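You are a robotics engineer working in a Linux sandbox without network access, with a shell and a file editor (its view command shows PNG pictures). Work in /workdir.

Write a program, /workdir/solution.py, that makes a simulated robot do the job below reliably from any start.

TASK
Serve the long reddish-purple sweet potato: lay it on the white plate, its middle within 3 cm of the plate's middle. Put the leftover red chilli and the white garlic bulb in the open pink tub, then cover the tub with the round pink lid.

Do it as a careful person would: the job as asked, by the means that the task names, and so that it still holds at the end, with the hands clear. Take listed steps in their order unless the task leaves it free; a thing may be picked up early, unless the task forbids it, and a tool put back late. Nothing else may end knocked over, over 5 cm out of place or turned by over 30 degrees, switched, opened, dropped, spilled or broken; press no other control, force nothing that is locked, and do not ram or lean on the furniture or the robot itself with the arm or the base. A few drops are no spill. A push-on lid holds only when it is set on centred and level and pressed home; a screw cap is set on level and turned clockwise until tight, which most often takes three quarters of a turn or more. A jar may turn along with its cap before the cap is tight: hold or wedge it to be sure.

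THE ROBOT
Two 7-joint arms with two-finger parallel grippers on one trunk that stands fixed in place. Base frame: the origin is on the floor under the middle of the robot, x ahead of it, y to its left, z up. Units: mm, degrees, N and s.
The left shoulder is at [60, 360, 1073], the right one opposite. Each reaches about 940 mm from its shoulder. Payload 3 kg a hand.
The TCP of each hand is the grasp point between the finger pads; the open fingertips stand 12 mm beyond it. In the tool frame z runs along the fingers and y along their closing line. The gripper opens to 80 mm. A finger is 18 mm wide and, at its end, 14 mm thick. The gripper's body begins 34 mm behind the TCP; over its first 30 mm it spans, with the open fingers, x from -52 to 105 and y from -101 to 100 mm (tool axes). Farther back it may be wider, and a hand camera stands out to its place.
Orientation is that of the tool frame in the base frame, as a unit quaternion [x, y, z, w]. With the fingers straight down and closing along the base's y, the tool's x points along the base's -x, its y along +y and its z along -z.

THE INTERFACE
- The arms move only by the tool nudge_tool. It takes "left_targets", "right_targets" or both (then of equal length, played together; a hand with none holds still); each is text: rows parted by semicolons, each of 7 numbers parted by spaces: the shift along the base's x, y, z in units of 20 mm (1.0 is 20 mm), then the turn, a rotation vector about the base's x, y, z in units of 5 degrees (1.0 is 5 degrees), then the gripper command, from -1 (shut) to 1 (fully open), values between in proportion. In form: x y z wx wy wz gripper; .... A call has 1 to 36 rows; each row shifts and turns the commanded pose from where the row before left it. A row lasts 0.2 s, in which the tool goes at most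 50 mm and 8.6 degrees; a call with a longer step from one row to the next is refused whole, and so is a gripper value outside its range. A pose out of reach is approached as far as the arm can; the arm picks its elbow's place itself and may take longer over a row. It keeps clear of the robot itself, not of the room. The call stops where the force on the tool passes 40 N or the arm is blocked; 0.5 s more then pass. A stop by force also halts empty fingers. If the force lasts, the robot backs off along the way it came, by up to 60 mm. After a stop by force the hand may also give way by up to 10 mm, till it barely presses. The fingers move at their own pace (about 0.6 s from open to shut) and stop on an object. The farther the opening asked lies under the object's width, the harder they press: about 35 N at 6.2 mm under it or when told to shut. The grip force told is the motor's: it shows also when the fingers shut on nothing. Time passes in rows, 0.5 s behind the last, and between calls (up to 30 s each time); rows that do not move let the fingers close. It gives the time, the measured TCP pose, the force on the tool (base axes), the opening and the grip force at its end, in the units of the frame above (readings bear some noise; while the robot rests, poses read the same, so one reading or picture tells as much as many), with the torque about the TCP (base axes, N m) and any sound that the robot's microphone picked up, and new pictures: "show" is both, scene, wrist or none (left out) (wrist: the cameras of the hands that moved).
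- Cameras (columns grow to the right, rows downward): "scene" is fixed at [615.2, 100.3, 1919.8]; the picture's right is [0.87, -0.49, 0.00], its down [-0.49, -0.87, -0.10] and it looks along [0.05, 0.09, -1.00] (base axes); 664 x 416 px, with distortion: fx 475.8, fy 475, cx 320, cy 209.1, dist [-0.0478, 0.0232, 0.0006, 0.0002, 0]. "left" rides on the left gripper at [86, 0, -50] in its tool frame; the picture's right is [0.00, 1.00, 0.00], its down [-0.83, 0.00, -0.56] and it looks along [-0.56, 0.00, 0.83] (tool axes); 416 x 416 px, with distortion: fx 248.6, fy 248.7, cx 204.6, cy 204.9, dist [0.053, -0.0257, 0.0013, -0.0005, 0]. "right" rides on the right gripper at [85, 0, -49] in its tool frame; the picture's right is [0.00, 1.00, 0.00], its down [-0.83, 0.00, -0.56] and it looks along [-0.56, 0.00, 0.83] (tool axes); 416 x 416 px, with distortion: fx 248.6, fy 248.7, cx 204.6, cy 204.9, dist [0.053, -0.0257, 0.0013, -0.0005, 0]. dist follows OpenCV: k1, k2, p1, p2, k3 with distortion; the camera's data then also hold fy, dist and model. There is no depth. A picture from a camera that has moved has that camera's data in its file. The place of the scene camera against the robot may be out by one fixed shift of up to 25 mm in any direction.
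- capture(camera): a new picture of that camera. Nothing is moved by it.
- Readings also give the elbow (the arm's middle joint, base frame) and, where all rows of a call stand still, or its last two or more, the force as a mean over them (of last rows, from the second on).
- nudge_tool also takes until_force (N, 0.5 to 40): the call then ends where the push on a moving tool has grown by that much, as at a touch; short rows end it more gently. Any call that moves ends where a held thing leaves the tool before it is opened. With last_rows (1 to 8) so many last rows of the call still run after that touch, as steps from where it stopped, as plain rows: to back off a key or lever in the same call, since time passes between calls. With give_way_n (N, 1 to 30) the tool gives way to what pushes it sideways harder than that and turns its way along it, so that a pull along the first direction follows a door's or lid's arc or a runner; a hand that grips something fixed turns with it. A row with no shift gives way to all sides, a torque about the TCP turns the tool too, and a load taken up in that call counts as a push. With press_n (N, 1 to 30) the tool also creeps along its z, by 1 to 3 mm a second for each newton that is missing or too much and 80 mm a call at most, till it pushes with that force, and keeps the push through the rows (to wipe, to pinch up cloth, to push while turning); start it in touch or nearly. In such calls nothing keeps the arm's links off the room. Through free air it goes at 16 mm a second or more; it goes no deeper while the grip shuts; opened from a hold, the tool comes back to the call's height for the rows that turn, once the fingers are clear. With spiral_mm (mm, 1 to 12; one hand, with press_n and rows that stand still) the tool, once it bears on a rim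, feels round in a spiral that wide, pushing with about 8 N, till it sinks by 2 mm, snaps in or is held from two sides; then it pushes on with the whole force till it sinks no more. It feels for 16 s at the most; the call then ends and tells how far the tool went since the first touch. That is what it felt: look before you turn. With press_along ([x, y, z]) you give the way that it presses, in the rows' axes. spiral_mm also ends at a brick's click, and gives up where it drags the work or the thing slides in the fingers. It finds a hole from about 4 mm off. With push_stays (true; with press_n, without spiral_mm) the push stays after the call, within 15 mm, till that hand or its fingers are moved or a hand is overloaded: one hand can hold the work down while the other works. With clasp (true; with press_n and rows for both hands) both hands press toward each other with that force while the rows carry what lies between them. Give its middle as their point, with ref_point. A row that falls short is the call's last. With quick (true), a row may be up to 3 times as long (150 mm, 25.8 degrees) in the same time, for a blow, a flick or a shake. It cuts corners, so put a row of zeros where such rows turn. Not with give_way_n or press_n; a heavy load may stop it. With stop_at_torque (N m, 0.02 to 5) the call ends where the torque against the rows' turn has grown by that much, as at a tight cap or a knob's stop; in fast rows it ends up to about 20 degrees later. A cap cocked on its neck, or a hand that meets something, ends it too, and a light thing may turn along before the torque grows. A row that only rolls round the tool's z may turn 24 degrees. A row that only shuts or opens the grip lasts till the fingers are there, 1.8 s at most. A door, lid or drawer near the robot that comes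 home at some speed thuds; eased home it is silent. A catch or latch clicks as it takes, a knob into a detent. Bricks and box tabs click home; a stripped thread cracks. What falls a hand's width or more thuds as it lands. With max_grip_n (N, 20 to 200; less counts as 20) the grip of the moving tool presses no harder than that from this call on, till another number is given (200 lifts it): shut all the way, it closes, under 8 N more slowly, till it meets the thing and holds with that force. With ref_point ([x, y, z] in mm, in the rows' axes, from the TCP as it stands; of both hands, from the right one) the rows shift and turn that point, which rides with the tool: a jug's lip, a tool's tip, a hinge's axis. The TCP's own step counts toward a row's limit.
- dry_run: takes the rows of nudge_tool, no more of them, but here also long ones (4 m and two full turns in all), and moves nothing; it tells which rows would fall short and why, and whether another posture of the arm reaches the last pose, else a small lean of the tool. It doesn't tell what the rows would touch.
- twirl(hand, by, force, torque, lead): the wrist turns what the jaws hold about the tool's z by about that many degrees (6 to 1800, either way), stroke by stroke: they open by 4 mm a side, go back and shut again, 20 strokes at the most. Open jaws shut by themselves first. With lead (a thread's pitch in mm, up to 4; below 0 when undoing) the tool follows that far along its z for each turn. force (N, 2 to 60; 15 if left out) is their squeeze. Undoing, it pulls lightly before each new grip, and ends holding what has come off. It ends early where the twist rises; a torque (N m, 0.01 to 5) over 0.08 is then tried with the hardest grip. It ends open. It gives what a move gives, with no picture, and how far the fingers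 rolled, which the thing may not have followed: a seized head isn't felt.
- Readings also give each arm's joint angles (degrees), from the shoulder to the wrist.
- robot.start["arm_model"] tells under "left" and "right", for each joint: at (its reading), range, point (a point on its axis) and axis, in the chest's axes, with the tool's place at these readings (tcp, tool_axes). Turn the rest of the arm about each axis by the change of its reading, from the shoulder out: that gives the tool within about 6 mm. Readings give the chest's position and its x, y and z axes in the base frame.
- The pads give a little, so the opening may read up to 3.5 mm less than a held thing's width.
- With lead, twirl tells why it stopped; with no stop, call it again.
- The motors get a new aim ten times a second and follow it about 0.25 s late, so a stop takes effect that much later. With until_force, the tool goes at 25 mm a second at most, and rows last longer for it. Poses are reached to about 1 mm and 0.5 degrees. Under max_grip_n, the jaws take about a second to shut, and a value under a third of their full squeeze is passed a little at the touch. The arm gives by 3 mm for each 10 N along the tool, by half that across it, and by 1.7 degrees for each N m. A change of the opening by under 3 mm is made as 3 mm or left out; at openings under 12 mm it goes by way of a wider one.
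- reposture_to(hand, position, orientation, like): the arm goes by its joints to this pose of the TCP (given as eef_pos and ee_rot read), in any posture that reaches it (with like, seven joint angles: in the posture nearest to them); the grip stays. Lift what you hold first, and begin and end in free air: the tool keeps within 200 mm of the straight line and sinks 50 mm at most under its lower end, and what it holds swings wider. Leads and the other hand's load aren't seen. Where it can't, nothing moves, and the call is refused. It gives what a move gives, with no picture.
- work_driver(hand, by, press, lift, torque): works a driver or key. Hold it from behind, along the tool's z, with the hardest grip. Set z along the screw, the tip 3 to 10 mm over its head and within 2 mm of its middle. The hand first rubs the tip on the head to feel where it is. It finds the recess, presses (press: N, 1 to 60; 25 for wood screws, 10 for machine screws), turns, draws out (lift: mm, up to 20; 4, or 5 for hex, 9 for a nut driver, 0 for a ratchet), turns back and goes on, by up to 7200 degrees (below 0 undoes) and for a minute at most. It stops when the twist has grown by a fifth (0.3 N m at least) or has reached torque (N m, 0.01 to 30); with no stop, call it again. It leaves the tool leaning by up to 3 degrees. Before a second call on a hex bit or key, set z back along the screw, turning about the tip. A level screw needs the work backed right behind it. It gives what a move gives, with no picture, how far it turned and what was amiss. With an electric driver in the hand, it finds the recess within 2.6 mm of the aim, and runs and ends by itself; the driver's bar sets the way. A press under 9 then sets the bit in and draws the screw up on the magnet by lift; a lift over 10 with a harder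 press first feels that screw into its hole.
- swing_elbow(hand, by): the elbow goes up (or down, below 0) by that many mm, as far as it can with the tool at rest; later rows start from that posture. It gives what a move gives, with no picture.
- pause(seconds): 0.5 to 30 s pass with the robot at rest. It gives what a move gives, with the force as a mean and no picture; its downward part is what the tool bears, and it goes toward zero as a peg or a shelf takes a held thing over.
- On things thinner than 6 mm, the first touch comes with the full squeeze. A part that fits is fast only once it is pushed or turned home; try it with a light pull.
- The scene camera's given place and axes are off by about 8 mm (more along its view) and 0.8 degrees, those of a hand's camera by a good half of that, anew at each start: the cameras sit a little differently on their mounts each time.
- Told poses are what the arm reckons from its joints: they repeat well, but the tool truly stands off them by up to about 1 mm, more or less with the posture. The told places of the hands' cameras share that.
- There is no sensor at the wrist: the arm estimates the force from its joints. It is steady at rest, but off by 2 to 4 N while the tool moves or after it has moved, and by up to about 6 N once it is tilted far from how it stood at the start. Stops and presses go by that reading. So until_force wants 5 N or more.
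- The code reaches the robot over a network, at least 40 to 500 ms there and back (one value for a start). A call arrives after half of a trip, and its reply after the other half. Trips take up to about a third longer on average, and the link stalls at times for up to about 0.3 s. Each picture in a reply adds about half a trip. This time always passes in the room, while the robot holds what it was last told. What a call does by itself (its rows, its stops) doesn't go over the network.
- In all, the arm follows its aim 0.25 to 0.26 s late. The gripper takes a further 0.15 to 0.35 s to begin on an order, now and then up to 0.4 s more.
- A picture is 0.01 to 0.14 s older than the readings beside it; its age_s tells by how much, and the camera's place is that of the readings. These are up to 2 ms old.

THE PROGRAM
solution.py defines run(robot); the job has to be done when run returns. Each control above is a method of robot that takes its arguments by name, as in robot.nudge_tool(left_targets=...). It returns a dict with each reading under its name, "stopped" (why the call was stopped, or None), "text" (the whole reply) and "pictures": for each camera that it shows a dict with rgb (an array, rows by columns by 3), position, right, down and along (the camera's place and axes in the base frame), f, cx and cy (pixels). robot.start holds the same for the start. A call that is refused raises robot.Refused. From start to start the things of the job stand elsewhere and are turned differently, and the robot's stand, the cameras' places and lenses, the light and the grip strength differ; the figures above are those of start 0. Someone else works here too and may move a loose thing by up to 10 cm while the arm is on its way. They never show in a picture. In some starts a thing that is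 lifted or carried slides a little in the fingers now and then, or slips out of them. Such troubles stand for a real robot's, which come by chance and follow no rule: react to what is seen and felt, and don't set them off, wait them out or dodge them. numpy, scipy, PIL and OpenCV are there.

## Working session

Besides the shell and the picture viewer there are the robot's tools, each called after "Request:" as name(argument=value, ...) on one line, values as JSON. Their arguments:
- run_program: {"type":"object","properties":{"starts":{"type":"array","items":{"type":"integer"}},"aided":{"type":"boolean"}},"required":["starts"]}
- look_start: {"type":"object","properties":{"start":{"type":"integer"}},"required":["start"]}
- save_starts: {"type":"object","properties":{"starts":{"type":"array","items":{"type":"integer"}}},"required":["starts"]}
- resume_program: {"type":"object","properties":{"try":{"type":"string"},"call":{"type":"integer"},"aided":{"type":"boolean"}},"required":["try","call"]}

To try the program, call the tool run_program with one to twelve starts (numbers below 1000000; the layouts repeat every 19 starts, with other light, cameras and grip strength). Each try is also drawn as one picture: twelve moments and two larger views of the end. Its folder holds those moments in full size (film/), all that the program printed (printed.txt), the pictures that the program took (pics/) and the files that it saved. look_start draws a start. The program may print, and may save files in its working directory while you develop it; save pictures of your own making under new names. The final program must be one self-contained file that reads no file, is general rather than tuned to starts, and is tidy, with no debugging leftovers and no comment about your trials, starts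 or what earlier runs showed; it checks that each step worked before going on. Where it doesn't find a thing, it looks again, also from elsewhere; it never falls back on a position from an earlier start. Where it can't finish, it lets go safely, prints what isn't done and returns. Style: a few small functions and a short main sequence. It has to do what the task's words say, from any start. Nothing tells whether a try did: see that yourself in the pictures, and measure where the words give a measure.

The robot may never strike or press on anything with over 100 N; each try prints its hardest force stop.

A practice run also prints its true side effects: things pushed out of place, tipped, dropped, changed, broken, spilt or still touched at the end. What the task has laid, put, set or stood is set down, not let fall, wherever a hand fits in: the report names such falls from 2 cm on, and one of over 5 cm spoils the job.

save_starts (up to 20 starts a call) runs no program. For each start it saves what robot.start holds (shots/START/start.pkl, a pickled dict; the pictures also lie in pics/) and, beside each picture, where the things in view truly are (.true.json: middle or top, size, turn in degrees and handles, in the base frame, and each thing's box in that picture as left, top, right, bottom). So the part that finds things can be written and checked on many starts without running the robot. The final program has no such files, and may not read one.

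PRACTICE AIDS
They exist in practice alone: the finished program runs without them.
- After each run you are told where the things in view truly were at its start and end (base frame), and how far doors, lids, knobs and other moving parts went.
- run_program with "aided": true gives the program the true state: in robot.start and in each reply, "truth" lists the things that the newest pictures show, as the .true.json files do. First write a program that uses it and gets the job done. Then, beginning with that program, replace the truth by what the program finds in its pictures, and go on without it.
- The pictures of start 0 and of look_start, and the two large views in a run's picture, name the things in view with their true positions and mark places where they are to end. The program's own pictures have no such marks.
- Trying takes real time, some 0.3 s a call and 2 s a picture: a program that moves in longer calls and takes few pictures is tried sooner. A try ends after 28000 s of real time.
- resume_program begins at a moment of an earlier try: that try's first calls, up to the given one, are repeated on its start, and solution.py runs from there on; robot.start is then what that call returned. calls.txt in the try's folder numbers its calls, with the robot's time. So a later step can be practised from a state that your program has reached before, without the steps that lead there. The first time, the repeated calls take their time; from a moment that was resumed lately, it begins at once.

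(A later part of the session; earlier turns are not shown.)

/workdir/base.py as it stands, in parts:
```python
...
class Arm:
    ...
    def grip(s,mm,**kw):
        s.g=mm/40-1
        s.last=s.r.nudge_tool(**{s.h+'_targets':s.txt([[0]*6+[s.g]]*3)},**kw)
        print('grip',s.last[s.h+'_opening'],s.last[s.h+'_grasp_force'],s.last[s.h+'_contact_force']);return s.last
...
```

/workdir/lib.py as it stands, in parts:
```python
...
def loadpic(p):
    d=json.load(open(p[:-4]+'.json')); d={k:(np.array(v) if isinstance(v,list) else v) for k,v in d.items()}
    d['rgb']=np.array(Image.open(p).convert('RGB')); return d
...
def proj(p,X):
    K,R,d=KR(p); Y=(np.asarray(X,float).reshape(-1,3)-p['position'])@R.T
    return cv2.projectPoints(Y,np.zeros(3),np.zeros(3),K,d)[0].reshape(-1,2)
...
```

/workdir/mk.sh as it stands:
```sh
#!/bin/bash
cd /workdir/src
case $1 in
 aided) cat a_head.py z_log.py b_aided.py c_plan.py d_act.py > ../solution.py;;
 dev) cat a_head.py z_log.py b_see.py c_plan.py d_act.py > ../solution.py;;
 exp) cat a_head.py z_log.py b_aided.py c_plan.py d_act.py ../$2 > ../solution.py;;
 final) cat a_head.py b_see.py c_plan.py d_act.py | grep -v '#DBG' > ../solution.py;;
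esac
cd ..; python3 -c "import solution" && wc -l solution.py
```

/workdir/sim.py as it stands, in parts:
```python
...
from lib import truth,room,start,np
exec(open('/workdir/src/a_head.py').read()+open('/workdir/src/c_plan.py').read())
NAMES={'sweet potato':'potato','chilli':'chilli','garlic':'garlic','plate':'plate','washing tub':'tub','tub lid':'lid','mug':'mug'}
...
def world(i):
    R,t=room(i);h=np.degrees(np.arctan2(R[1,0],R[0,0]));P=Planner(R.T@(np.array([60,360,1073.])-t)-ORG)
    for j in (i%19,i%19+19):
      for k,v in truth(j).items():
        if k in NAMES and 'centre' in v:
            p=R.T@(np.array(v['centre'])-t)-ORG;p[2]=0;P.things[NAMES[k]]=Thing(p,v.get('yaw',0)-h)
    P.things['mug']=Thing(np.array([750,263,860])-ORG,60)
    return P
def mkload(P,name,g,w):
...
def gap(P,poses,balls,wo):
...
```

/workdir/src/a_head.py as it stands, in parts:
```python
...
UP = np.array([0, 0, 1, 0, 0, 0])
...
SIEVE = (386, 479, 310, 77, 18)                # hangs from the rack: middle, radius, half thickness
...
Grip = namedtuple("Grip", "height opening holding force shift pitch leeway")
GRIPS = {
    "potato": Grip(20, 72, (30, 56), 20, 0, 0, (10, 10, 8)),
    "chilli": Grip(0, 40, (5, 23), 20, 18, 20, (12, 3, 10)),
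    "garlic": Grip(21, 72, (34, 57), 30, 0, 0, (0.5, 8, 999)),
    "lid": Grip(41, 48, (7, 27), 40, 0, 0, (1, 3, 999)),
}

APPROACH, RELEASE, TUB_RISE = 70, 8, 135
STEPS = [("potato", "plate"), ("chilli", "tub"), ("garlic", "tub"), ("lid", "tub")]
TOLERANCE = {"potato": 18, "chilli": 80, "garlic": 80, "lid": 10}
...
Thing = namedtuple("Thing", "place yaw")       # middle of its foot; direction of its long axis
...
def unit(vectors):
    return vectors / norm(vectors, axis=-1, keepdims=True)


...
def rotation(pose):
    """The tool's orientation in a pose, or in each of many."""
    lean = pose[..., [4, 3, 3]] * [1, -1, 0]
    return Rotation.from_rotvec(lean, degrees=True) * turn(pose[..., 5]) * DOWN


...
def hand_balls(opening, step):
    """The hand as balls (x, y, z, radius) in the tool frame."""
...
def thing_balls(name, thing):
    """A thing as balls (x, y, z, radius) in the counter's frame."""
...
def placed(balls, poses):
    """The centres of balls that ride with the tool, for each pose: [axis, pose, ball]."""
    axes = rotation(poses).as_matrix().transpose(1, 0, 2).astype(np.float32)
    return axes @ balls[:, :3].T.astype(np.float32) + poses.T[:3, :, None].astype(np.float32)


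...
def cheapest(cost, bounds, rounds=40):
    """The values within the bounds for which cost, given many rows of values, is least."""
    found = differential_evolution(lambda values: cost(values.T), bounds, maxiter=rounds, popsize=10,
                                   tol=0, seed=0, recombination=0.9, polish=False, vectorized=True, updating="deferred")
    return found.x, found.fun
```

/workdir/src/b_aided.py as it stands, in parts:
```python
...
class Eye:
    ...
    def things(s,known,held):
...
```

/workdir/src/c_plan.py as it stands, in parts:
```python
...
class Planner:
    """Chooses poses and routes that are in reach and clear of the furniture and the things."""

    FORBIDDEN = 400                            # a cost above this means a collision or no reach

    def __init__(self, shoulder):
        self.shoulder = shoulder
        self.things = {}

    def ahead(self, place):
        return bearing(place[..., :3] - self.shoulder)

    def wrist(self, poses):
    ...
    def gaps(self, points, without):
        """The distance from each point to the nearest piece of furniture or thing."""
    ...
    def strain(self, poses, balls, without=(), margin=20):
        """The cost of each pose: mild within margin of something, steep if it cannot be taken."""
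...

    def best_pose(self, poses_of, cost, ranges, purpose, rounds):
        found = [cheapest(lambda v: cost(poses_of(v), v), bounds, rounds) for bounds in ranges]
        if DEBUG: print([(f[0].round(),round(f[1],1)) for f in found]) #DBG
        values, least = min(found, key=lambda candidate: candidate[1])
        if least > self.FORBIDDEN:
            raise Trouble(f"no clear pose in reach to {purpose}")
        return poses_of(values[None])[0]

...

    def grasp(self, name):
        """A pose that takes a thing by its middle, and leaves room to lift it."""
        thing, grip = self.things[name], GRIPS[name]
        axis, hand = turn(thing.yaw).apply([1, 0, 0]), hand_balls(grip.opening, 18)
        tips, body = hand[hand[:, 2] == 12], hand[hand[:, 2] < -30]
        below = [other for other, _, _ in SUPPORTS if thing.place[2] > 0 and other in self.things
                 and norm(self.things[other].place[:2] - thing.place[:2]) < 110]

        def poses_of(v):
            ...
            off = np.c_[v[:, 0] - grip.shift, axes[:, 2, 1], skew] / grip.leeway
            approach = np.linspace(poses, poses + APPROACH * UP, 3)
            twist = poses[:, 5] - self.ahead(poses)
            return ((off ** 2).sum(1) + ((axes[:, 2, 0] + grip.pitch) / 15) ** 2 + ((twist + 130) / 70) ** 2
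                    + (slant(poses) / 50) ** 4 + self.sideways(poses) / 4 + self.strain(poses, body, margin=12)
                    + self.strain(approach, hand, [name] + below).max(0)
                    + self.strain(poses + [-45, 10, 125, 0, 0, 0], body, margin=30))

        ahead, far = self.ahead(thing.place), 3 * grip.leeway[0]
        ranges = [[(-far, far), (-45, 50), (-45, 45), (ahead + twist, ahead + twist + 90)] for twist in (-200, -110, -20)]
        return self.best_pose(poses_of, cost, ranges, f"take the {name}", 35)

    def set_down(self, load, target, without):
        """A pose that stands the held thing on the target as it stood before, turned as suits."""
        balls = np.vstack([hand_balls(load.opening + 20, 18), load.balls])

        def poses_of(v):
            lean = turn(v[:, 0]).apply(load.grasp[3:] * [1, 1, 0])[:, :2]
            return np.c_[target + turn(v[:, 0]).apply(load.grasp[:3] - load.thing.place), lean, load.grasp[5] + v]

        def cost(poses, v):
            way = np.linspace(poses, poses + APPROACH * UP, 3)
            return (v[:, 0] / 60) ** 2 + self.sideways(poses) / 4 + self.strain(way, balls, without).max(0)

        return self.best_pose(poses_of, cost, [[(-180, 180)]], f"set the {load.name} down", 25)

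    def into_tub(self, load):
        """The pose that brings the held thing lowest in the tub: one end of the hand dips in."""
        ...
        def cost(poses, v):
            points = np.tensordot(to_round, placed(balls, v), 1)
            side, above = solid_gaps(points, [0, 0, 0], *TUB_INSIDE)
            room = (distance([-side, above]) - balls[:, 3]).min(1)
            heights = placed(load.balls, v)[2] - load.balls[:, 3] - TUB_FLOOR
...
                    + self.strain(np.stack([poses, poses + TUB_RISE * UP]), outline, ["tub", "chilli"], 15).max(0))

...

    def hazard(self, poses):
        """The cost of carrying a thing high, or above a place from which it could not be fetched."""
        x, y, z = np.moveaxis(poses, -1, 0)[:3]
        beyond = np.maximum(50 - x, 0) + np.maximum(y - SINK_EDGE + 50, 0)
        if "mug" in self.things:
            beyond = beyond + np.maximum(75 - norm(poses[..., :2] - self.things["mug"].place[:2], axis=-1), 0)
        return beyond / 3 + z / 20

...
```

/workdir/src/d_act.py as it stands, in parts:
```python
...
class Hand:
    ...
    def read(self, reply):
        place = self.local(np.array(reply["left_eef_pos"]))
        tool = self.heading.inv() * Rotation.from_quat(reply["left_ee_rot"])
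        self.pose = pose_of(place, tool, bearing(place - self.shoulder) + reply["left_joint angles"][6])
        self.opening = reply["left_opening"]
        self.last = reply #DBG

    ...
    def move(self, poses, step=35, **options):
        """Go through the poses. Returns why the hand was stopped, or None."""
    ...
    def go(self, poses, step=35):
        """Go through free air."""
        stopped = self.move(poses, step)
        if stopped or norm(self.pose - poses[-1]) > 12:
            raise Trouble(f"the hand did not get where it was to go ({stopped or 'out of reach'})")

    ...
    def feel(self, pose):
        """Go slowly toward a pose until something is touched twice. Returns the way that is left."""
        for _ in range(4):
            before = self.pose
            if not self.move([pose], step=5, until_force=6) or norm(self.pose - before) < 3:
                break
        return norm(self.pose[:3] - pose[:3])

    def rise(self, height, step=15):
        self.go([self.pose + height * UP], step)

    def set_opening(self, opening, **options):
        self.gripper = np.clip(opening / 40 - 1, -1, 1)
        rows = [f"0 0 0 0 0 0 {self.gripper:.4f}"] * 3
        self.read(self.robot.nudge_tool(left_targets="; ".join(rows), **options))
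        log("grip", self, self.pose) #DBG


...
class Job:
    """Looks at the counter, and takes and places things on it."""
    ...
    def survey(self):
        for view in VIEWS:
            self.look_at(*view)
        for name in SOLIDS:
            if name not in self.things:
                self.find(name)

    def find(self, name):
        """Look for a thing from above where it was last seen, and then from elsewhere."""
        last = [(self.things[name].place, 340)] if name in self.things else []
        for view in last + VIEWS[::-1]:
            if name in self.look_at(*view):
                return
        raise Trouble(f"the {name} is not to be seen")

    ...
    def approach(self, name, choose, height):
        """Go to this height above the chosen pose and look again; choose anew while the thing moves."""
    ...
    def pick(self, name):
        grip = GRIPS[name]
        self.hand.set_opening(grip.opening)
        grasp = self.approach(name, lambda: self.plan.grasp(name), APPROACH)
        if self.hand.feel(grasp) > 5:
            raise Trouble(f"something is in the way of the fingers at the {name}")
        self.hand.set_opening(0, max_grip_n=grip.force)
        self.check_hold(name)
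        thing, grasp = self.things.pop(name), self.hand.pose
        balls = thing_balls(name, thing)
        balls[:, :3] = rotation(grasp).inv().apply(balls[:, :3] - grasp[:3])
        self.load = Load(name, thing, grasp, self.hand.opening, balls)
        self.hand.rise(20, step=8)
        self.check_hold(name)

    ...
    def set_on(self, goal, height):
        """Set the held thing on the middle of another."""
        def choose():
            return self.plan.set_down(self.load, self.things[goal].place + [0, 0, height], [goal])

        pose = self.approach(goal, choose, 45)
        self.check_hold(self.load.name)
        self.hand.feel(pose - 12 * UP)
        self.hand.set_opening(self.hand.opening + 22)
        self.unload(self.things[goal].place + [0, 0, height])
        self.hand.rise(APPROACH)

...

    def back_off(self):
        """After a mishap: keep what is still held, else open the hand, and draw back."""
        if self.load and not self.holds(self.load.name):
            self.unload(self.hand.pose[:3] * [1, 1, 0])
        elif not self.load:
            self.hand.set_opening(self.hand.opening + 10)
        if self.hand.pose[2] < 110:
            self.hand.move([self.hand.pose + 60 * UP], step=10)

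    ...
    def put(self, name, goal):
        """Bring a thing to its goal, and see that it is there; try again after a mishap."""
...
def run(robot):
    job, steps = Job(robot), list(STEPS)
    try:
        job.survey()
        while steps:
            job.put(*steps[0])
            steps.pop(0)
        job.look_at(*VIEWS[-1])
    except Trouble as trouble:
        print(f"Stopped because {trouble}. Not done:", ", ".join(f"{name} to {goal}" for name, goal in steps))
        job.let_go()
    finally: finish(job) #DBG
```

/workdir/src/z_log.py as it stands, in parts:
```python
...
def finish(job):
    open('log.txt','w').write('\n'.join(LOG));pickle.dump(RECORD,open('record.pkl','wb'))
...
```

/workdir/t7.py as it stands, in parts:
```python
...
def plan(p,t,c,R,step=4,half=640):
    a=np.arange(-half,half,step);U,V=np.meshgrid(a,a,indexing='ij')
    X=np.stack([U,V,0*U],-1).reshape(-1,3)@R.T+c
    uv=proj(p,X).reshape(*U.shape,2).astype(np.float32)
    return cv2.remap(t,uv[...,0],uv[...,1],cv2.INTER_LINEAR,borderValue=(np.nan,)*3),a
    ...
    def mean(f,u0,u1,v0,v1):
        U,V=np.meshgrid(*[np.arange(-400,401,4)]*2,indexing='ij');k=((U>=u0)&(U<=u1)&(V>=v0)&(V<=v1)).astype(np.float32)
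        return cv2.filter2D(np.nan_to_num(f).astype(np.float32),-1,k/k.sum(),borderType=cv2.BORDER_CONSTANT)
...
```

Request:
resume_program(try="015_start4", call=77, aided=true)

```text
start 4: the program ran to its end; ended at 220 s after 44 calls; force stops 0; side effects: chilli was let fall 3 cm into its place; garlic was let fall 4 cm into its place; picture: runs/016_start4/film.png
truly, at the start (base frame, mm): sweet potato middle [585.0, 374.0, 880.0], turned 1.0 degrees; plate middle [560.0, 80.0, 871.0], turned -90.0 degrees; chilli middle [502.0, 288.0, 867.0], turned -90.0 degrees; washing tub middle [780.0, 55.0, 923.0], turned -90.0 degrees; garlic middle [724.0, 403.0, 882.0], turned 1.0 degrees; tub lid middle [860.0, 265.0, 882.0], turned -90.0 degrees; mug middle [650.0, 263.0, 910.0], turned 60.0 degrees; sieve middle [826.0, 375.0, 1182.0], turned -90.0 degrees
truly, at the end (base frame, mm): sweet potato middle [560.0, 80.0, 884.0], turned 17.0 degrees; plate middle [560.0, 80.0, 871.0], turned -90.0 degrees; washing tub middle [775.0, 59.0, 923.0], turned -90.0 degrees; tub lid middle [774.0, 48.0, 1008.0], turned -126.0 degrees; chopping board middle [825.0, -91.0, 1090.0], turned 180.0 degrees; kitchen roll middle [1048.0, 83.0, 1110.0], turned -90.0 degrees; mug middle [650.0, 263.0, 910.0], turned 60.0 degrees; soy sauce bottle middle [1072.0, -50.0, 1125.0], turned -125.0 degrees; sieve middle [826.0, 375.0, 1182.0], turned -90.0 degrees; fridge freezer door middle [508.0, -568.0, 1265.0], turned to 0.0 degrees (shut 0.0, open 112.0)
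truly, parts that move: right sink door turns from 0 (shut) to 95 (open) degrees: 0 at the start, 0 to 0 on the way, 0 at the end; corner cupboard door turns from 0 (shut) to 95 (open) degrees: 0 at the start, 0 to 0 on the way, 0 at the end; fridge freezer door turns from 0 (shut) to 112 (open) degrees: 0 at the start, 0 to 0 on the way, 0 at the end
picked [417.  369.1  60.3  25.3  19.4  35. ] 22.5  washing tub [332. 163.  63.] tilt 0 yaw -90.0 [216.0, 205.0, 126.0] tub lid [417. 369.  42.] tilt 0 yaw -90.0 [240.0, 240.0, 44.0] None
above [331.7 162.9 212.7  31.8   0.6  -1.5] 22.5  washing tub [332. 163.  63.] tilt 0 yaw -90.0 [216.0, 205.0, 126.0] tub lid [332. 163. 194.] tilt 0 yaw -126.0 [240.0, 240.0, 44.0] None
near [331.5 163.1 173.6  32.2   0.7  -1. ] 22.5  washing tub [332. 163.  63.] tilt 0 yaw -90.0 [216.0, 205.0, 126.0] tub lid [332. 163. 155.] tilt 0 yaw -126.0 [240.0, 240.0, 44.0] None
touch [331.8 162.7 164.6  32.3   0.7  -1. ] 22.5  washing tub [332. 163.  62.] tilt 0 yaw -90.0 [216.0, 205.0, 126.0] tub lid [332. 162. 146.] tilt 0 yaw -126.0 [240.0, 240.0, 44.0] None
press [331.3 162.5 163.2  32.4   0.7  -1. ] 22.5  washing tub [332. 163.  61.] tilt 0 yaw -90.0 [216.0, 205.0, 126.0] tub lid [331. 162. 145.] tilt 0 yaw -126.0 [240.0, 240.0, 44.0] None
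time: 215.2
left_eef_pos: [774.3, 58.5, 1023.2]
left_ee_rot: [0.008, 0.96, 0.008, 0.279]
left_contact_force: [0.1, 1.3, 12.3]
left_ft_torque: [-0.15, 0.41, -0.11]
left_opening: 22.5
left_grasp_force: 41.2
left_joint angles: [33.6, 31.3, -11.5, 92.3, -16.9, 28.6, 37.2]
left_elbow: [263.0, 244.9, 1301.0]
right_eef_pos: [258.7, -260.2, 1249.6]
right_ee_rot: [0.0, 1.0, 0.0, 0.0]
right_contact_force: [0.2, -0.2, 0.2]
right_ft_torque: [0.0, 0.12, 0.14]
right_opening: 79.9
right_grasp_force: 0.0
right_joint angles: [38.1, -59.4, -5.6, 138.6, -4.9, 100.7, 34.3]
right_elbow: [-116.0, -508.0, 1304.1]
left joints allow a turn about the tool's z of: [260.0, -120.0]
chest position: [-0.4, -0.1, 1072.8]
c
open [331.2 162.6 164.8  32.6   0.5  -0.8] 44.5  washing tub [332. 163.  62.] tilt 0 yaw -90.0 [216.0, 205.0, 126.0] tub lid [331. 152. 146.] tilt 0 yaw -126.0 [240.0, 240.0, 44.0] None
up [331.9 162.4 225.2  31.8   1.1  -1.2] 44.5  washing tub [332. 163.  63.] tilt 0 yaw -90.0 [216.0, 205.0, 126.0] tub lid [331. 152. 148.] tilt 0 yaw -126.0 [240.0, 240.0, 44.0] None
```

```bash
cd /workdir && cat > t21.py <<'E'
from lib import *
import glob
def rect(p,c,z,half,res=0.4):
    g=np.arange(-half,half,res);X,Y=np.meshgrid(c[0]+g,c[1]-g)
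    uv=proj(p,np.c_[X.ravel(),Y.ravel(),np.full(X.size,z)]).reshape(*X.shape,2).astype(np.float32)
    return cv2.remap(p['rgb'],uv[...,0],uv[...,1],cv2.INTER_CUBIC)
out=[]
for r in ['015_start1','015_start2','015_start3','015_start4','015_start12','015_start13','011_start0','011_start5']:
    R=pickle.load(open(f'runs/{r}/record.pkl','rb'));fs=sorted(glob.glob(f'runs/{r}/pics/*_left.png'))[1:]
    L=[x for x in R if x[0]=='left'];assert len(L)==len(fs)
    for x,f in zip(L,fs):
        if 38<x[3][1]<42 and x[3][0] is None and x[3][2][2]<100:
            t=[t for t in x[2] if t['name']=='chilli'][0];p=loadpic(f)
            im=rect(p,t['centre'],867,70).copy();a=np.radians(t['yaw'])
            cv2.circle(im,(175,175),2,(0,255,0),-1);cv2.circle(im,(int(175+130*np.cos(a)),int(175-130*np.sin(a))),2,(0,255,255),-1)
            print(r,f[-12:],t['size'],t['yaw'],t.get('tilt'),x[3][2]);out.append(im);break
Image.fromarray(np.vstack([np.hstack(out[:4]),np.hstack(out[4:8])])).save('v/m.png')
E
python3 t21.py
```

```text
Traceback (most recent call last):
  File "/workdir/t21.py", line 10, in <module>
    L=[x for x in R if x[0]=='left'];assert len(L)==len(fs)
                                            ^^^^^^^^^^^^^^^
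AssertionError
```

View /workdir/v/m.png

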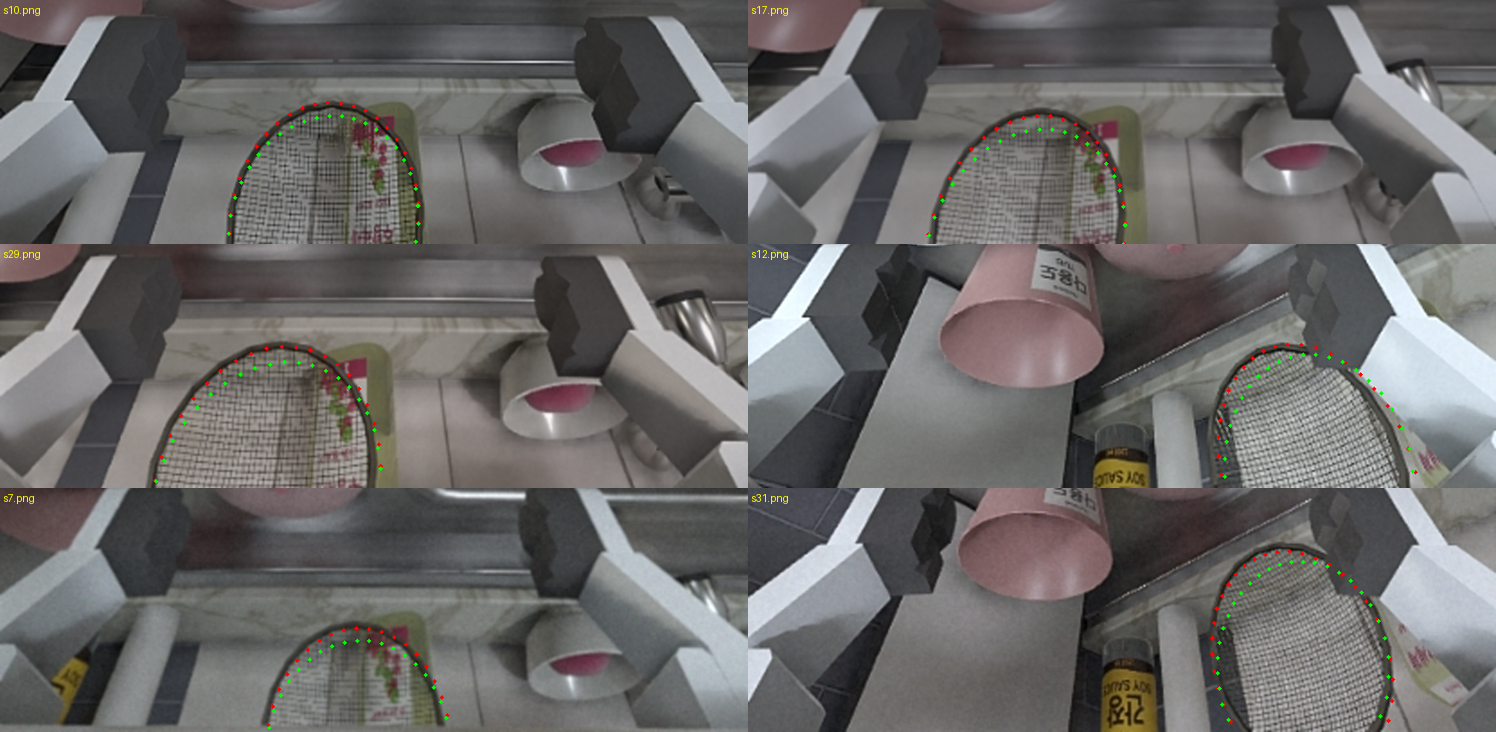

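```bash
cd /workdir && cat >> lib.py <<'E'
import glob
def records(r):
    "[(file, camera, truth, extra)] of a run"
    R=pickle.load(open(f'/workdir/runs/{r}/record.pkl','rb'));out=[];fs=sorted(glob.glob(f'/workdir/runs/{r}/pics/*.png'));k=0
    for cam,pos,T,extra in R:
        for j in range(k,len(fs)):
            if fs[j].endswith(cam+'.png') and '/000_' not in fs[j] and np.abs(np.array(json.load(open(fs[j][:-4]+'.json'))['position'])-pos).max()<0.06:
                out.append((fs[j],cam,T,extra));k=j+1;break
    return out
E
python3 - <<'E'
s=open('/workdir/t21.py').read()
s=s.replace("    R=pickle.load(open(f'runs/{r}/record.pkl','rb'));fs=sorted(glob.glob(f'runs/{r}/pics/*_left.png'))[1:]\n    L=[x for x in R if x[0]=='left'];assert len(L)==len(fs)\n    for x,f in zip(L,fs):","    for x in records(r)[1:]:\n        f=x[0]")
open('/workdir/t21.py','w').write(s)
E
python3 t21.py
```

```text
015_start1 046_left.png [105.0, 18.0, 15.0] 63.0 0 [  52.2  374.    84.4   -2.    -4.4 -121.6]
015_start2 049_left.png [105.0, 18.0, 15.0] 5.0 0 [ 32.1 346.5  85.4  12.6   0.5   1.7]
015_start3 046_left.png [105.0, 18.0, 15.0] 104.0 0 [ 62.2 401.2  84.8   2.4  -9.8 -76.9]
015_start4 047_left.png [105.0, 18.0, 15.0] -90.0 0 [ 58.9 411.5  85.1   0.2 -11.2 -89.6]
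015_start12 054_left.png [105.0, 18.0, 15.0] 81.0 0 [  82.9  423.    83.9   -1.6   -0.6 -150.9]
015_start13 046_left.png [105.0, 18.0, 15.0] -71.0 0 [ 81.7 385.2  85.1   5.2 -12.3 -67.1]
011_start0 046_left.png [105.0, 18.0, 15.0] 104.0 0 [ 31.8 373.6  85.4   2.3 -10.2 -77.1]
011_start5 046_left.png [105.0, 18.0, 15.0] -44.0 0 [ 68.3 436.   84.7   7.8  -7.9 -45.8]
```

View /workdir/v/m.png

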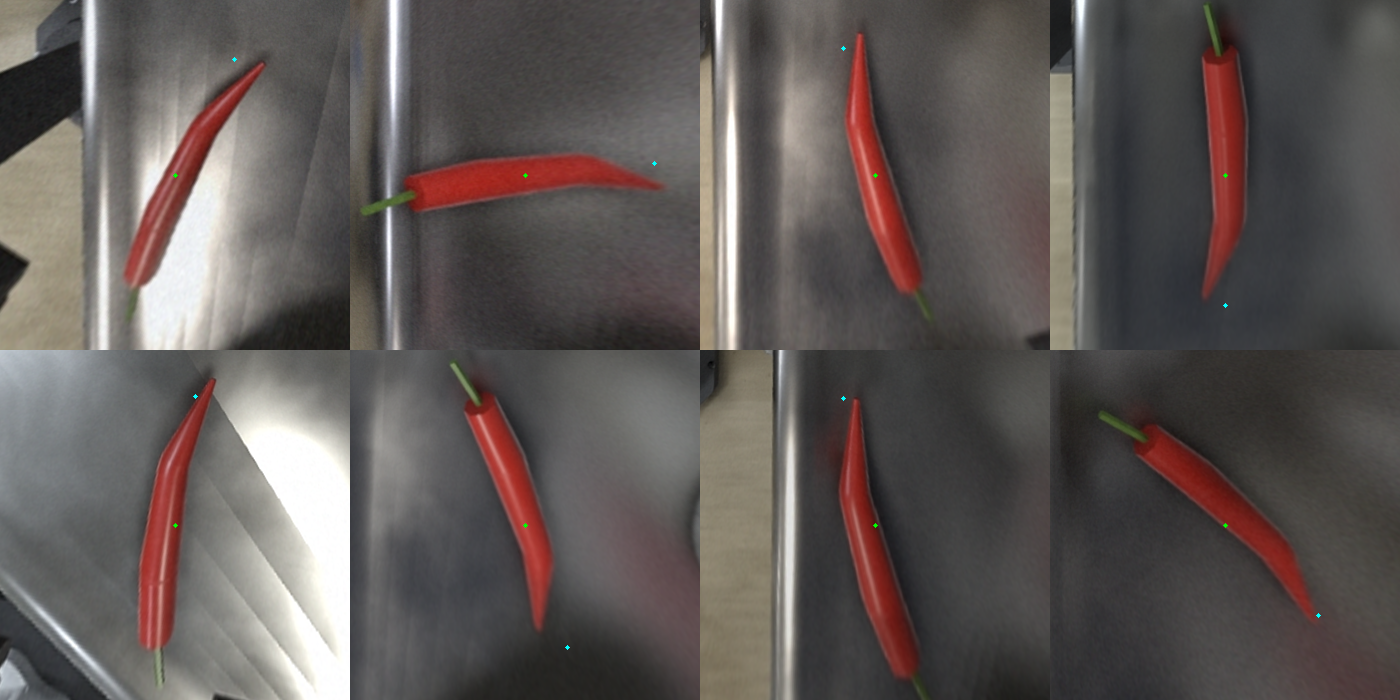

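```bash
cd /workdir && cat sim.py && python3 - <<'E'
p='src/c_plan.py';s=open(p).read()
s=s.replace("""            return (np.abs(heights.min(1) - 3) + heights.mean(1) / 3 + 20 * np.maximum(-room, 0)
""","""            return (heights.mean(1) + 20 * np.maximum(-room, 0) + np.maximum(-heights.min(1), 0)
""")
open(p,'w').write(s)
p='src/a_head.py';s=open(p).read()
s=s.replace('"chilli": Grip(0, 40, (5, 23), 20, 18, 20, (12, 3, 10))','"chilli": Grip(0, 40, (5, 23), 20, 28, 20, (3, 3, 8))')
open(p,'w').write(s)
p='src/c_plan.py';s=open(p).read()
s=s.replace("""        ahead, far = self.ahead(thing.place), 3 * grip.leeway[0]
        ranges = [[(-far, far), (-45, 50), (-45, 45), (ahead + twist, ahead + twist + 90)] for twist in (-200, -110, -20)]
""","""        ahead, shifts = self.ahead(thing.place), (-2 * grip.leeway[0], grip.shift + grip.leeway[0])
        ranges = [[shifts, (-45, 50), (-45, 45), (ahead + twist, ahead + twist + 90)] for twist in (-200, -110, -20)]
""")
open(p,'w').write(s)
E
./mk.sh aided
```

```text
import sys,time
from lib import truth,room,start,np
exec(open('/workdir/src/a_head.py').read()+open('/workdir/src/c_plan.py').read())
NAMES={'sweet potato':'potato','chilli':'chilli','garlic':'garlic','plate':'plate','washing tub':'tub','tub lid':'lid','mug':'mug'}
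ORG=np.array([543,-104,860.])
def world(i):
    R,t=room(i);h=np.degrees(np.arctan2(R[1,0],R[0,0]));P=Planner(R.T@(np.array([60,360,1073.])-t)-ORG)
    for j in (i%19,i%19+19):
      for k,v in truth(j).items():
        if k in NAMES and 'centre' in v:
            p=R.T@(np.array(v['centre'])-t)-ORG;p[2]=0;P.things[NAMES[k]]=Thing(p,v.get('yaw',0)-h)
    P.things['mug']=Thing(np.array([750,263,860])-ORG,60)
    return P
def mkload(P,name,g,w):
    b=thing_balls(name,P.things[name]);b[:,:3]=rotation(g).inv().apply(b[:,:3]-g[:3]);return Load(name,P.things.pop(name),g,w,b)
def gap(P,poses,balls,wo):
    poses=poses.reshape(-1,6);pts=np.concatenate([placed(balls,poses),P.wrist(poses)[0]],2);return (P.gaps(pts,wo)-np.r_[balls[:,3],53,53,50]).min()
if __name__=='__main__':
  for i in map(int,sys.argv[1:]):
    P=world(i);print('START',i,P.shoulder)
    here=P.view(np.array([200,330,0.]),420,-180);print(' view',here)
    for name,w in (('potato',45),('chilli',15),('garlic',46),('lid',20)):
      try:
        t0=time.time();g=P.grasp(name,[name]);t1=time.time()
        op=GRIPS[name].opening
        print(' ',name,'grasp',g-np.r_[P.things[name].place,0,0,0],'gap %.0f'%gap(P,np.linspace(g,backed_off(g,70),8),hand_balls(op,6),[name]),'t %.1f'%(t1-t0))
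        way=np.vstack([here,P.route(here,backed_off(g,70),op)]);t2=time.time()
        print('      to: gap %.0f'%gap(P,np.linspace(way[:-1],way[1:],30),hand_balls(op,8),[]),'t %.1f'%(t2-t1))
        L=mkload(P,name,g,w)
        if name=='potato': d=P.set_down(L,P.things['plate'].place+[0,0,4],['plate',name]);top=d+45*UP
        elif name=='lid': d=P.set_down(L,P.things['tub'].place+[0,0,120],['tub',name]);top=d+30*UP
        else:
            d=P.into_tub(L);top=d+110*UP
            print('      fall %.0f'%((placed(L.balls,d[None])[2]-L.balls[:,3]).min()-4),d-np.r_[P.things['tub'].place,0,0,0],'gap %.0f'%gap(P,np.array([d,top]),hand_balls(w,6),['tub',name]))
        t3=time.time()
        way=np.vstack([g+20*UP,P.route(g+20*UP,top,w,L)]);t4=time.time()
        print('      carry: gap %.0f'%gap(P,np.linspace(way[:-1],way[1:],30),np.vstack([hand_balls(w,8),L.balls]),[name]),'t %.1f %.1f'%(t3-t2,t4-t3),*way.round().astype(int))
        if name=='potato': P.things[name]=Thing(P.things['plate'].place+[0,0,4],P.things[name].yaw+d[5]-g[5])
        elif name!='lid': del P.things[name]
        here=P.view(P.things['plate' if name=='potato' else 'tub'].place,340,-160)
      except Trouble as e: print('   !!',name,e)
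640 solution.py
```

```bash
cd /workdir && cat > t22.py <<'E'
exec(open('sim.py').read().split("if __name__")[0])
for i,dx in ((0,0),(0,-15),(0,-30),(1,-30),(2,-30),(5,0),(4,0),(11,0),(8,0)):
    P=world(i);P.things['tub']=Thing(P.things['tub'].place+[dx,0,0],-90);o=f'{i} {dx} d {norm((P.things["tub"].place-P.shoulder)[:2]):.0f}'
    for name,w in (('chilli',14),('garlic',49.3)):
        g=P.grasp(name);L=mkload(P,name,g,w);d=P.into_tub(L);z=placed(L.balls,d[None])[2,0]-L.balls[:,3]-4
        o+=f' | {name} {(d-np.r_[P.things["tub"].place,0,0,0]).round()} low {z.min():.0f} mean {z.mean():.0f}'
        if name=='chilli':o+=f' pitch {-np.degrees(np.arcsin(rotation(g).as_matrix()[2,0])):.0f}'
    print(o)
E
python3 t22.py
```

```text
0 0 d 875 | chilli [  35.   29.   76.   40.    4. -213.] low 26 mean 46 pitch -4 | garlic [  31.   37.   75.   38.    6. -214.] low 50 mean 50
0 -15 d 861 | chilli [  27.  -47.   65.   29.  -31. -179.] low 20 mean 37 pitch -4 | garlic [  10.  -50.   64.   22.  -32. -181.] low 38 mean 38
0 -30 d 847 | chilli [  25.  -48.   62.   22.  -32. -182.] low 22 mean 36 pitch -4 | garlic [  14.  -49.   60.   19.  -32. -182.] low 34 mean 34
1 -30 d 847 | chilli [  46.   14.   63.   35.    4. -228.] low 22 mean 36 pitch -3 | garlic [  13.  -49.   60.   18.  -32. -182.] low 34 mean 34
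2 -30 d 847 | chilli [  47.   12.   63.   35.    4. -228.] low 9 mean 32 pitch 12 | garlic [  13.  -49.   60.   18.  -32. -182.] low 34 mean 34
5 0 d 828 | chilli [  41.   26.   62.   30.   18. -201.] low 19 mean 34 pitch -5 | garlic [  16.  -48.   60.   20.  -31. -179.] low 34 mean 34
4 0 d 782 | chilli [  34.   43.   62.   27.   27. -187.] low 11 mean 32 pitch 7 | garlic [  15.   46.   59.   20.   25. -203.] low 34 mean 34
11 0 d 749 | chilli [  30.  -45.   60.   27.  -28. -171.] low 16 mean 33 pitch -1 | garlic [  14.   43.   59.   20.   25. -194.] low 33 mean 33
8 0 d 556 | chilli [  15.   43.   60.   20.   24. -198.] low 0 mean 25 pitch 19 | garlic [  14.   43.   59.   20.   25. -195.] low 33 mean 33
```

```bash
cd /workdir && python3 - <<'E'
p='src/c_plan.py';s=open(p).read()
s=s.replace('''    def hazard(self, poses):''','''    def stroke(self, name, spot, shift):
        """A pose that sets the shut fingers on a spot of a thing, with room to draw it by shift."""
        hand, ahead = hand_balls(0, 18), self.ahead(spot)

        def cost(poses, v):
            way = np.stack([poses + APPROACH * UP, poses, poses + shift / 2, poses + shift])
            return (((v - [0, 0, ahead - 160]) / 20) ** 2).sum(1) + self.strain(way, hand, [name]).max(0)

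        ranges = [[(-20, 50), (-40, 40), (ahead + twist, ahead + twist + 110)] for twist in (-200, -10)]
        return self.best_pose(lambda v: np.c_[np.tile(spot, (len(v), 1)), v], cost, ranges, f"draw the {name}", 30)

    def shift_into_reach(self, name):
        """A shift along the counter to a free place at which the thing can be taken."""
        thing, grip = self.things[name], GRIPS[name]
        hand, balls = hand_balls(grip.opening, 18), thing_balls(name, thing)

        def cost(v):
            shifts = np.c_[v[:, :2], 0 * v[:, 0]]
            poses = np.c_[thing.place + shifts + [0, 0, grip.height], v[:, 2:]]
            room = (self.gaps(balls.T[:3, None] + shifts.T[..., None], [name]) - balls[:, 3]).min(1)
            return (norm(shifts, axis=1) / 20 + np.maximum(12 - room, 0) * 20
                    + self.strain(np.stack([poses, poses + APPROACH * UP]), hand, [name]).max(0))

        ahead = self.ahead(thing.place)
        values, _ = cheapest(cost, [(-110, 20), (-90, 90), (0, 45), (-30, 30), (ahead - 200, ahead - 130)], 60)
        return np.r_[values[:2], 0, 0, 0, 0]

    def hazard(self, poses):''')
open(p,'w').write(s)
p='src/d_act.py';s=open(p).read()
s=s.replace("""        self.hand.feel(pose - 12 * UP)
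""","""        self.hand.feel(pose - 12 * UP)
        self.hand.rise(2)
""")
s=s.replace('''    def back_off(self):''','''    def draw_tub_nearer(self):
        """The hand gets deep into the tub only within easy reach: hook its wall and slide it a little."""
        excess = norm((self.things["tub"].place - self.hand.shoulder)[:2]) - EASY_REACH
        if excess > 10:
            shift = np.r_[-15 - min(excess, 28), 0, 0, 0, 0, 0]
            self.hand.set_opening(0)
            pose = self.approach("tub", lambda: self.plan.stroke("tub", self.things["tub"].place + HOOK, shift), APPROACH)
            if self.hand.feel(pose) < 5:
                self.hand.move([pose + shift], step=5, until_force=10)
                self.hand.go([pose + shift / 2])
            self.hand.rise(APPROACH)

    def draw_lid_nearer(self):
        """Press the fingertips on the lid's near side and slide it to where its knob is in reach."""
        shift = self.plan.shift_into_reach("lid")
        self.hand.set_opening(0)
        pose = self.approach("lid", lambda: self.plan.stroke("lid", self.things["lid"].place + 85 * unit(shift[:3]) + [0, 0, 32], shift), APPROACH)
        self.hand.feel(pose - 12 * UP)
        self.hand.move([self.hand.pose + shift], step=5, press_n=10, press_along=[0, 0, -1])
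        self.hand.rise(APPROACH)

    def back_off(self):''')
s=s.replace("""        job.survey()
""","""        job.survey()
        job.draw_tub_nearer()
""")
open(p,'w').write(s)
p='src/a_head.py';s=open(p).read()
s=s.replace("APPROACH, RELEASE, TUB_RISE = 70, 8, 135","APPROACH, RELEASE, TUB_RISE = 70, 8, 135\nEASY_REACH, HOOK = 845, (-68, 0, 112)")
open(p,'w').write(s)
E
./mk.sh aided; cat > t23.py <<'E'
exec(open('sim.py').read().split("if __name__")[0])
for i in (0,5,4,11,8):
  for lid in ((417,369),(452,421),(382,428),(470,385),(420,440),(480,430)):
    P=world(i);P.things['lid']=Thing(np.r_[lid,0.],0)
    if i==0:P.things['tub']=Thing(P.things['tub'].place+[-30,0,0],-90)
    for n in('garlic','chilli','potato'):del P.things[n]
    try:
        g=P.grasp('lid');o=f'grasp {g.round()} gap {gap(P,np.linspace(g,g+70*UP,8),hand_balls(48,6),["lid"]):.0f}'
    except Trouble as e:
        sh=P.shift_into_reach('lid');o=f'shift {sh[:2]}'
        try:
            s=P.stroke('lid',P.things['lid'].place+85*unit(sh[:3])+[0,0,32],sh);o+=f' stroke {s.round()} gap {gap(P,np.linspace(s,s+sh,8),hand_balls(0,6),["lid"]):.0f}'
        except Trouble as e:o+=' '+str(e)
    print(i,lid,o)
E
python3 t23.py
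```

```text
691 solution.py
0 (417, 369) grasp [ 415.  369.   41.   35.   -3. -186.] gap 7
0 (452, 421) shift [-58.6 -25.8] no clear pose in reach to draw the lid
0 (382, 428) grasp [381. 428.  41.  28.   9.  17.] gap 13
0 (470, 385) shift [-63.1 -20.5] stroke [ 389.  359.   32.   24.  -24. -174.] gap -1
0 (420, 440) shift [-36.9 -24.9] stroke [ 350.  392.   32.   11.  -23. -169.] gap 3
0 (480, 430) shift [-85.  -38.5] no clear pose in reach to draw the lid
5 (417, 369) grasp [417. 369.  41.  25.  20.  37.] gap 14
5 (452, 421) shift [-21.5 -14.5] stroke [ 382.  373.   32.   28.  -17. -154.] gap 18
5 (382, 428) grasp [381. 428.  41.  28.   9.  17.] gap 13
5 (470, 385) shift [-23.6  -4.4] stroke [ 386.  369.   32.   29.  -14. -159.] gap 18
5 (420, 440) grasp [ 418.  440.   41.   20.   36. -163.] gap -1
5 (480, 430) shift [-46.2 -28.6] stroke [ 408.  385.   32.   35.  -20. -158.] gap 10
4 (417, 369) grasp [417. 369.  41.  25.  20.  37.] gap 14
4 (452, 421) grasp [ 452.  421.   41.   23.   34. -139.] gap 12
4 (382, 428) grasp [381. 428.  41.  28.  10.  17.] gap 13
4 (470, 385) grasp [ 470.  385.   41.   32.   29. -140.] gap 5
4 (420, 440) grasp [419. 440.  41.  15.  44. -81.] gap 1
4 (480, 430) grasp [ 480.  430.   41.   29.   40. -130.] gap 6
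11 (417, 369) grasp [417. 369.  41.  25.  20.  37.] gap 14
11 (452, 421) grasp [ 452.  421.   41.   24.   33. -139.] gap 10
11 (382, 428) grasp [381. 428.  41.  28.   8.  17.] gap 13
11 (470, 385) grasp [ 470.  385.   41.   32.   27. -142.] gap 3
11 (420, 440) grasp [419. 440.  41.  16.  44. -82.] gap 1
11 (480, 430) grasp [ 480.  430.   41.   29.   40. -130.] gap 4
8 (417, 369) grasp [417. 369.  41.  25.  20.  37.] gap 14
8 (452, 421) grasp [ 453.  421.   41.   15.   40. -126.] gap 18
8 (382, 428) grasp [382. 428.  41.  28.  19.  30.] gap 18
8 (470, 385) grasp [ 470.  385.   41.   33.   25. -143.] gap 14
8 (420, 440) grasp [420. 440.  41. -16.  45. -47.] gap 7
8 (480, 430) grasp [ 480.  430.   41.   19.   44. -117.] gap 15
```

```bash
cd /workdir && cat > t23.py <<'E'
exec(open('sim.py').read().split("if __name__")[0])
DEBUG=True
import builtins
last=[]
def print(*a): last[:]=a
for i in (0,5):
  for lid in ((417,369),(452,421),(382,428),(470,385),(420,440),(480,430)):
    P=world(i);P.things['lid']=Thing(np.r_[lid,0.],0)
    if i==0:P.things['tub']=Thing(P.things['tub'].place+[-30,0,0],-90)
    for n in('garlic','chilli','potato'):del P.things[n]
    o=''
    for k in range(5):
      try:
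        g=P.grasp('lid');c=min(x[1] for x in last[0]);o+=f' grasp {g.round()} cost {c:.0f} gap {gap(P,np.linspace(g,g+70*UP,8),hand_balls(48,6),["lid"]):.0f}'
        if c<45:break
      except Trouble as e:pass
      sh=P.shift_into_reach('lid');sh*=min(1,35/norm(sh));o+=f'\n     shift {sh[:2]}'
      try:
            s=P.stroke('lid',P.things['lid'].place+97*unit(sh[:3])+[0,0,29],sh);o+=f' stroke {s.round()} gap {gap(P,np.linspace(s,s+sh,8),hand_balls(0,6),["lid"]):.0f}'
            P.things['lid']=Thing(P.things['lid'].place+sh[:3],0)
      except Trouble as e:o+=' '+str(e);break
    builtins.print(i,lid,o)
E
python3 t23.py
```

```text
0 (417, 369)  grasp [ 415.  369.   41.   35.   -3. -186.] cost 35 gap 7
0 (452, 421) 
     shift [-32.  -14.1] stroke [ 363.  382.   29.   17.   -7. -170.] gap 10
     shift [-26.5 -11.9] stroke [ 331.  367.   29.    5.  -31. -169.] gap 2 grasp [393. 395.  41.  26.  12.  28.] cost 24 gap 15
0 (382, 428)  grasp [381. 428.  41.  28.   9.  17.] cost 28 gap 13
0 (470, 385) 
     shift [-33.3 -10.8] stroke [ 378.  355.   29.   25.  -24. -156.] gap 14
     shift [-29.9  -9.7] stroke [ 344.  344.   29.    9.  -31. -171.] gap 3 grasp [ 407.  365.   41.   31.   -5. -186.] cost 19 gap 9
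0 (420, 440) 
     shift [-29.  -19.6] stroke [ 340.  386.   29.    8.  -25. -166.] gap 5 grasp [390. 420.  41.  27.  11.  23.] cost 36 gap 12
0 (480, 430) 
     shift [-31.9 -14.4] stroke [ 392.  390.   29.   28.   -3. -156.] gap 16
     shift [-31.8 -14.6] stroke [ 360.  375.   29.   16.  -11. -171.] gap 9 grasp [ 414.  401.   41.   36.   -2. -196.] cost 96 gap 4
     shift [-21.3  -9.5] stroke [ 328.  361.   29.    4.  -31. -171.] gap 4 grasp [394. 391.  41.  27.  11.  30.] cost 24 gap 14
5 (417, 369)  grasp [417. 369.  41.  25.  20.  37.] cost 18 gap 14
5 (452, 421) 
     shift [-21.5 -14.5] stroke [ 372.  367.   29.   24.  -22. -153.] gap 17 grasp [ 431.  407.   41.   24.   25. -156.] cost 57 gap 12
     shift [-0. -0.] stroke [ 335.  393.   29.    8.    3. -165.] gap 20 grasp [ 431.  407.   41.   24.   25. -156.] cost 56 gap 12
     shift [-0.  0.] stroke [ 339.  439.   29.   15.   -2. -163.] gap 17 grasp [ 431.  407.   41.   24.   25. -156.] cost 57 gap 12
     shift [-0. -0.] stroke [ 361.  339.   29.   19.  -25. -147.] gap 18 grasp [ 431.  406.   41.   24.   25. -156.] cost 56 gap 12
     shift [-0. -0.] stroke [ 381.  323.   29.   12.   -7. -133.] gap 17
5 (382, 428)  grasp [381. 428.  41.  28.   9.  17.] cost 28 gap 13
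5 (470, 385) 
     shift [-23.6  -4.4] stroke [ 375.  367.   29.   24.  -15. -156.] gap 19 grasp [ 446.  381.   41.   29.   16. -155.] cost 24 gap 11
5 (420, 440)  grasp [ 418.  440.   41.   20.   36. -163.] cost 164 gap -1
     shift [-8.6 -7.7] stroke [ 348.  375.   29.   15.  -13. -161.] gap 19 grasp [410. 432.  41.  40. -10.  14.] cost 114 gap 3
     shift [-0. -0.] stroke [ 360.  350.   29.   18.  -16. -148.] gap 18 grasp [410. 432.  41.  40. -10.  14.] cost 115 gap 3
     shift [-0.1 -0.1] stroke [ 353.  355.   29.   16.  -16. -149.] gap 18 grasp [410. 432.  41.  40. -10.  14.] cost 113 gap 3
     shift [-0. -0.] stroke [ 347.  359.   29.   15.  -16. -154.] gap 19 grasp [410. 432.  41.  40. -10.  14.] cost 113 gap 3
     shift [-0. -0.] stroke [ 350.  357.   29.   15.  -17. -153.] gap 19
5 (480, 430) 
     shift [-29.8 -18.4] stroke [ 397.  379.   29.   33.  -23. -159.] gap 15
     shift [-16.6 -10.1] stroke [ 367.  361.   29.   22.  -23. -152.] gap 18 grasp [ 434.  402.   41.   25.   23. -159.] cost 45 gap 12
     shift [-0.1 -0. ] stroke [ 340.  377.   29.   11.   -6. -168.] gap 19 grasp [ 434.  401.   41.   25.   23. -159.] cost 45 gap 12
     shift [-0. -0.] stroke [ 391.  314.   29.   11.   -8. -137.] gap 15 grasp [ 434.  401.   41.   25.   23. -159.] cost 45 gap 12
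     shift [-0.  0.] stroke [ 382.  484.   29.   34.   -4. -170.] gap 20
```

```bash
cd /workdir && python3 - <<'E'
p='src/c_plan.py';s=open(p).read()
a=s.index("    def shift_into_reach");b=s.index("    def hazard")
s=s[:a]+s[b:]
s=s.replace("def best_pose(self, poses_of, cost, ranges, purpose, rounds):","def best_pose(self, poses_of, cost, ranges, purpose, rounds, limit=FORBIDDEN):")
s=s.replace("if least > self.FORBIDDEN:","if least > limit:")
s=s.replace("def grasp(self, name):","def grasp(self, name, limit=FORBIDDEN):").replace('f"take the {name}", 35)','f"take the {name}", 35, limit)')
s=s.replace('''    FORBIDDEN = 400                            # a cost above this means a collision or no reach
''','''    TIGHT, FORBIDDEN = 50, 400                 # costs above which a pose is cramped, or impossible
''')
s=s.replace('''    def set_down(self, load''','''    def is_handy(self, name):
        try:
            return self.grasp(name, self.TIGHT) is not None
        except Trouble:
            return False

    def set_down(self, load''')
open(p,'w').write(s)
p='src/d_act.py';s=open(p).read()
a=s.index("    def draw_tub_nearer");b=s.index("    def back_off")
s=s[:a]+'''    def reach_to(self, name, spot, shift):
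        """Bring the shut fingers above a spot of a thing, ready to draw it by shift."""
        self.hand.set_opening(0)
        return self.approach(name, lambda: self.plan.stroke(name, self.things[name].place + spot, shift), APPROACH)

    def draw_tub_nearer(self):
        """The hand gets deep into the tub only within easy reach: hook its wall and slide it a little."""
        excess = norm((self.things["tub"].place - self.hand.shoulder)[:2]) - EASY_REACH
        if excess > 10:
            shift = np.r_[-15 - min(excess, 28), 0, 0, 0, 0, 0]
            pose = self.reach_to("tub", HOOK, shift)
            if self.hand.feel(pose) < 5:
                self.hand.move([pose + shift], step=5, until_force=10)
                self.hand.go([pose + shift * 0.7])
            self.hand.rise(APPROACH)
            self.find("tub")

    def draw_lid_nearer(self):
        """While the knob is hard to get at, slide the lid out from under the sieve by the fingertips."""
        for _ in range(4):
            way = BESIDE_SIEVE - self.things["lid"].place
            if norm(way) < 25 or way[2] or self.plan.is_handy("lid"):
                return
            shift = np.r_[unit(way) * min(norm(way), 35), 0, 0, 0]
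            self.hand.feel(self.reach_to("lid", 97 * unit(way) + [0, 0, 29], shift) - 12 * UP)
            self.hand.move([self.hand.pose + shift], step=5, press_n=10, press_along=[0, 0, -1])
            self.hand.rise(APPROACH)
            self.find("lid")

'''+s[b:]
s=s.replace("""        grip = GRIPS[name]
        self.hand.set_opening(grip.opening)
""","""        grip = GRIPS[name]
        if name == "lid":
            self.draw_lid_nearer()
        self.hand.set_opening(grip.opening)
""")
s=s.replace("""        job.draw_tub_nearer()
""","")
s=s.replace("""        while steps:
""","""        while steps:
            if steps[0][0] == "chilli":
                job.draw_tub_nearer()
""")
open(p,'w').write(s)
p='src/a_head.py';s=open(p).read()
s=s.replace("EASY_REACH, HOOK = 845, (-68, 0, 112)","EASY_REACH, HOOK = 845, (-68, 0, 112)\nBESIDE_SIEVE = np.array([SIEVE[0] + 12, SIEVE[1] - 100, 0])")
open(p,'w').write(s)
E
cat > e4.py <<'E'

def run(robot):
    global BESIDE_SIEVE
    job=Job(robot);h=job.hand
    try:
        job.survey();job.draw_tub_nearer();print('tub',job.things['tub'])
        BESIDE_SIEVE=np.array([385.,385,0]);Planner.is_handy=lambda s,n:False
        job.draw_lid_nearer();print('lid',job.things['lid'])
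        job.put('lid','tub')
    finally: finish(job)
E
./mk.sh exp e4.py
```

```text
703 solution.py
```

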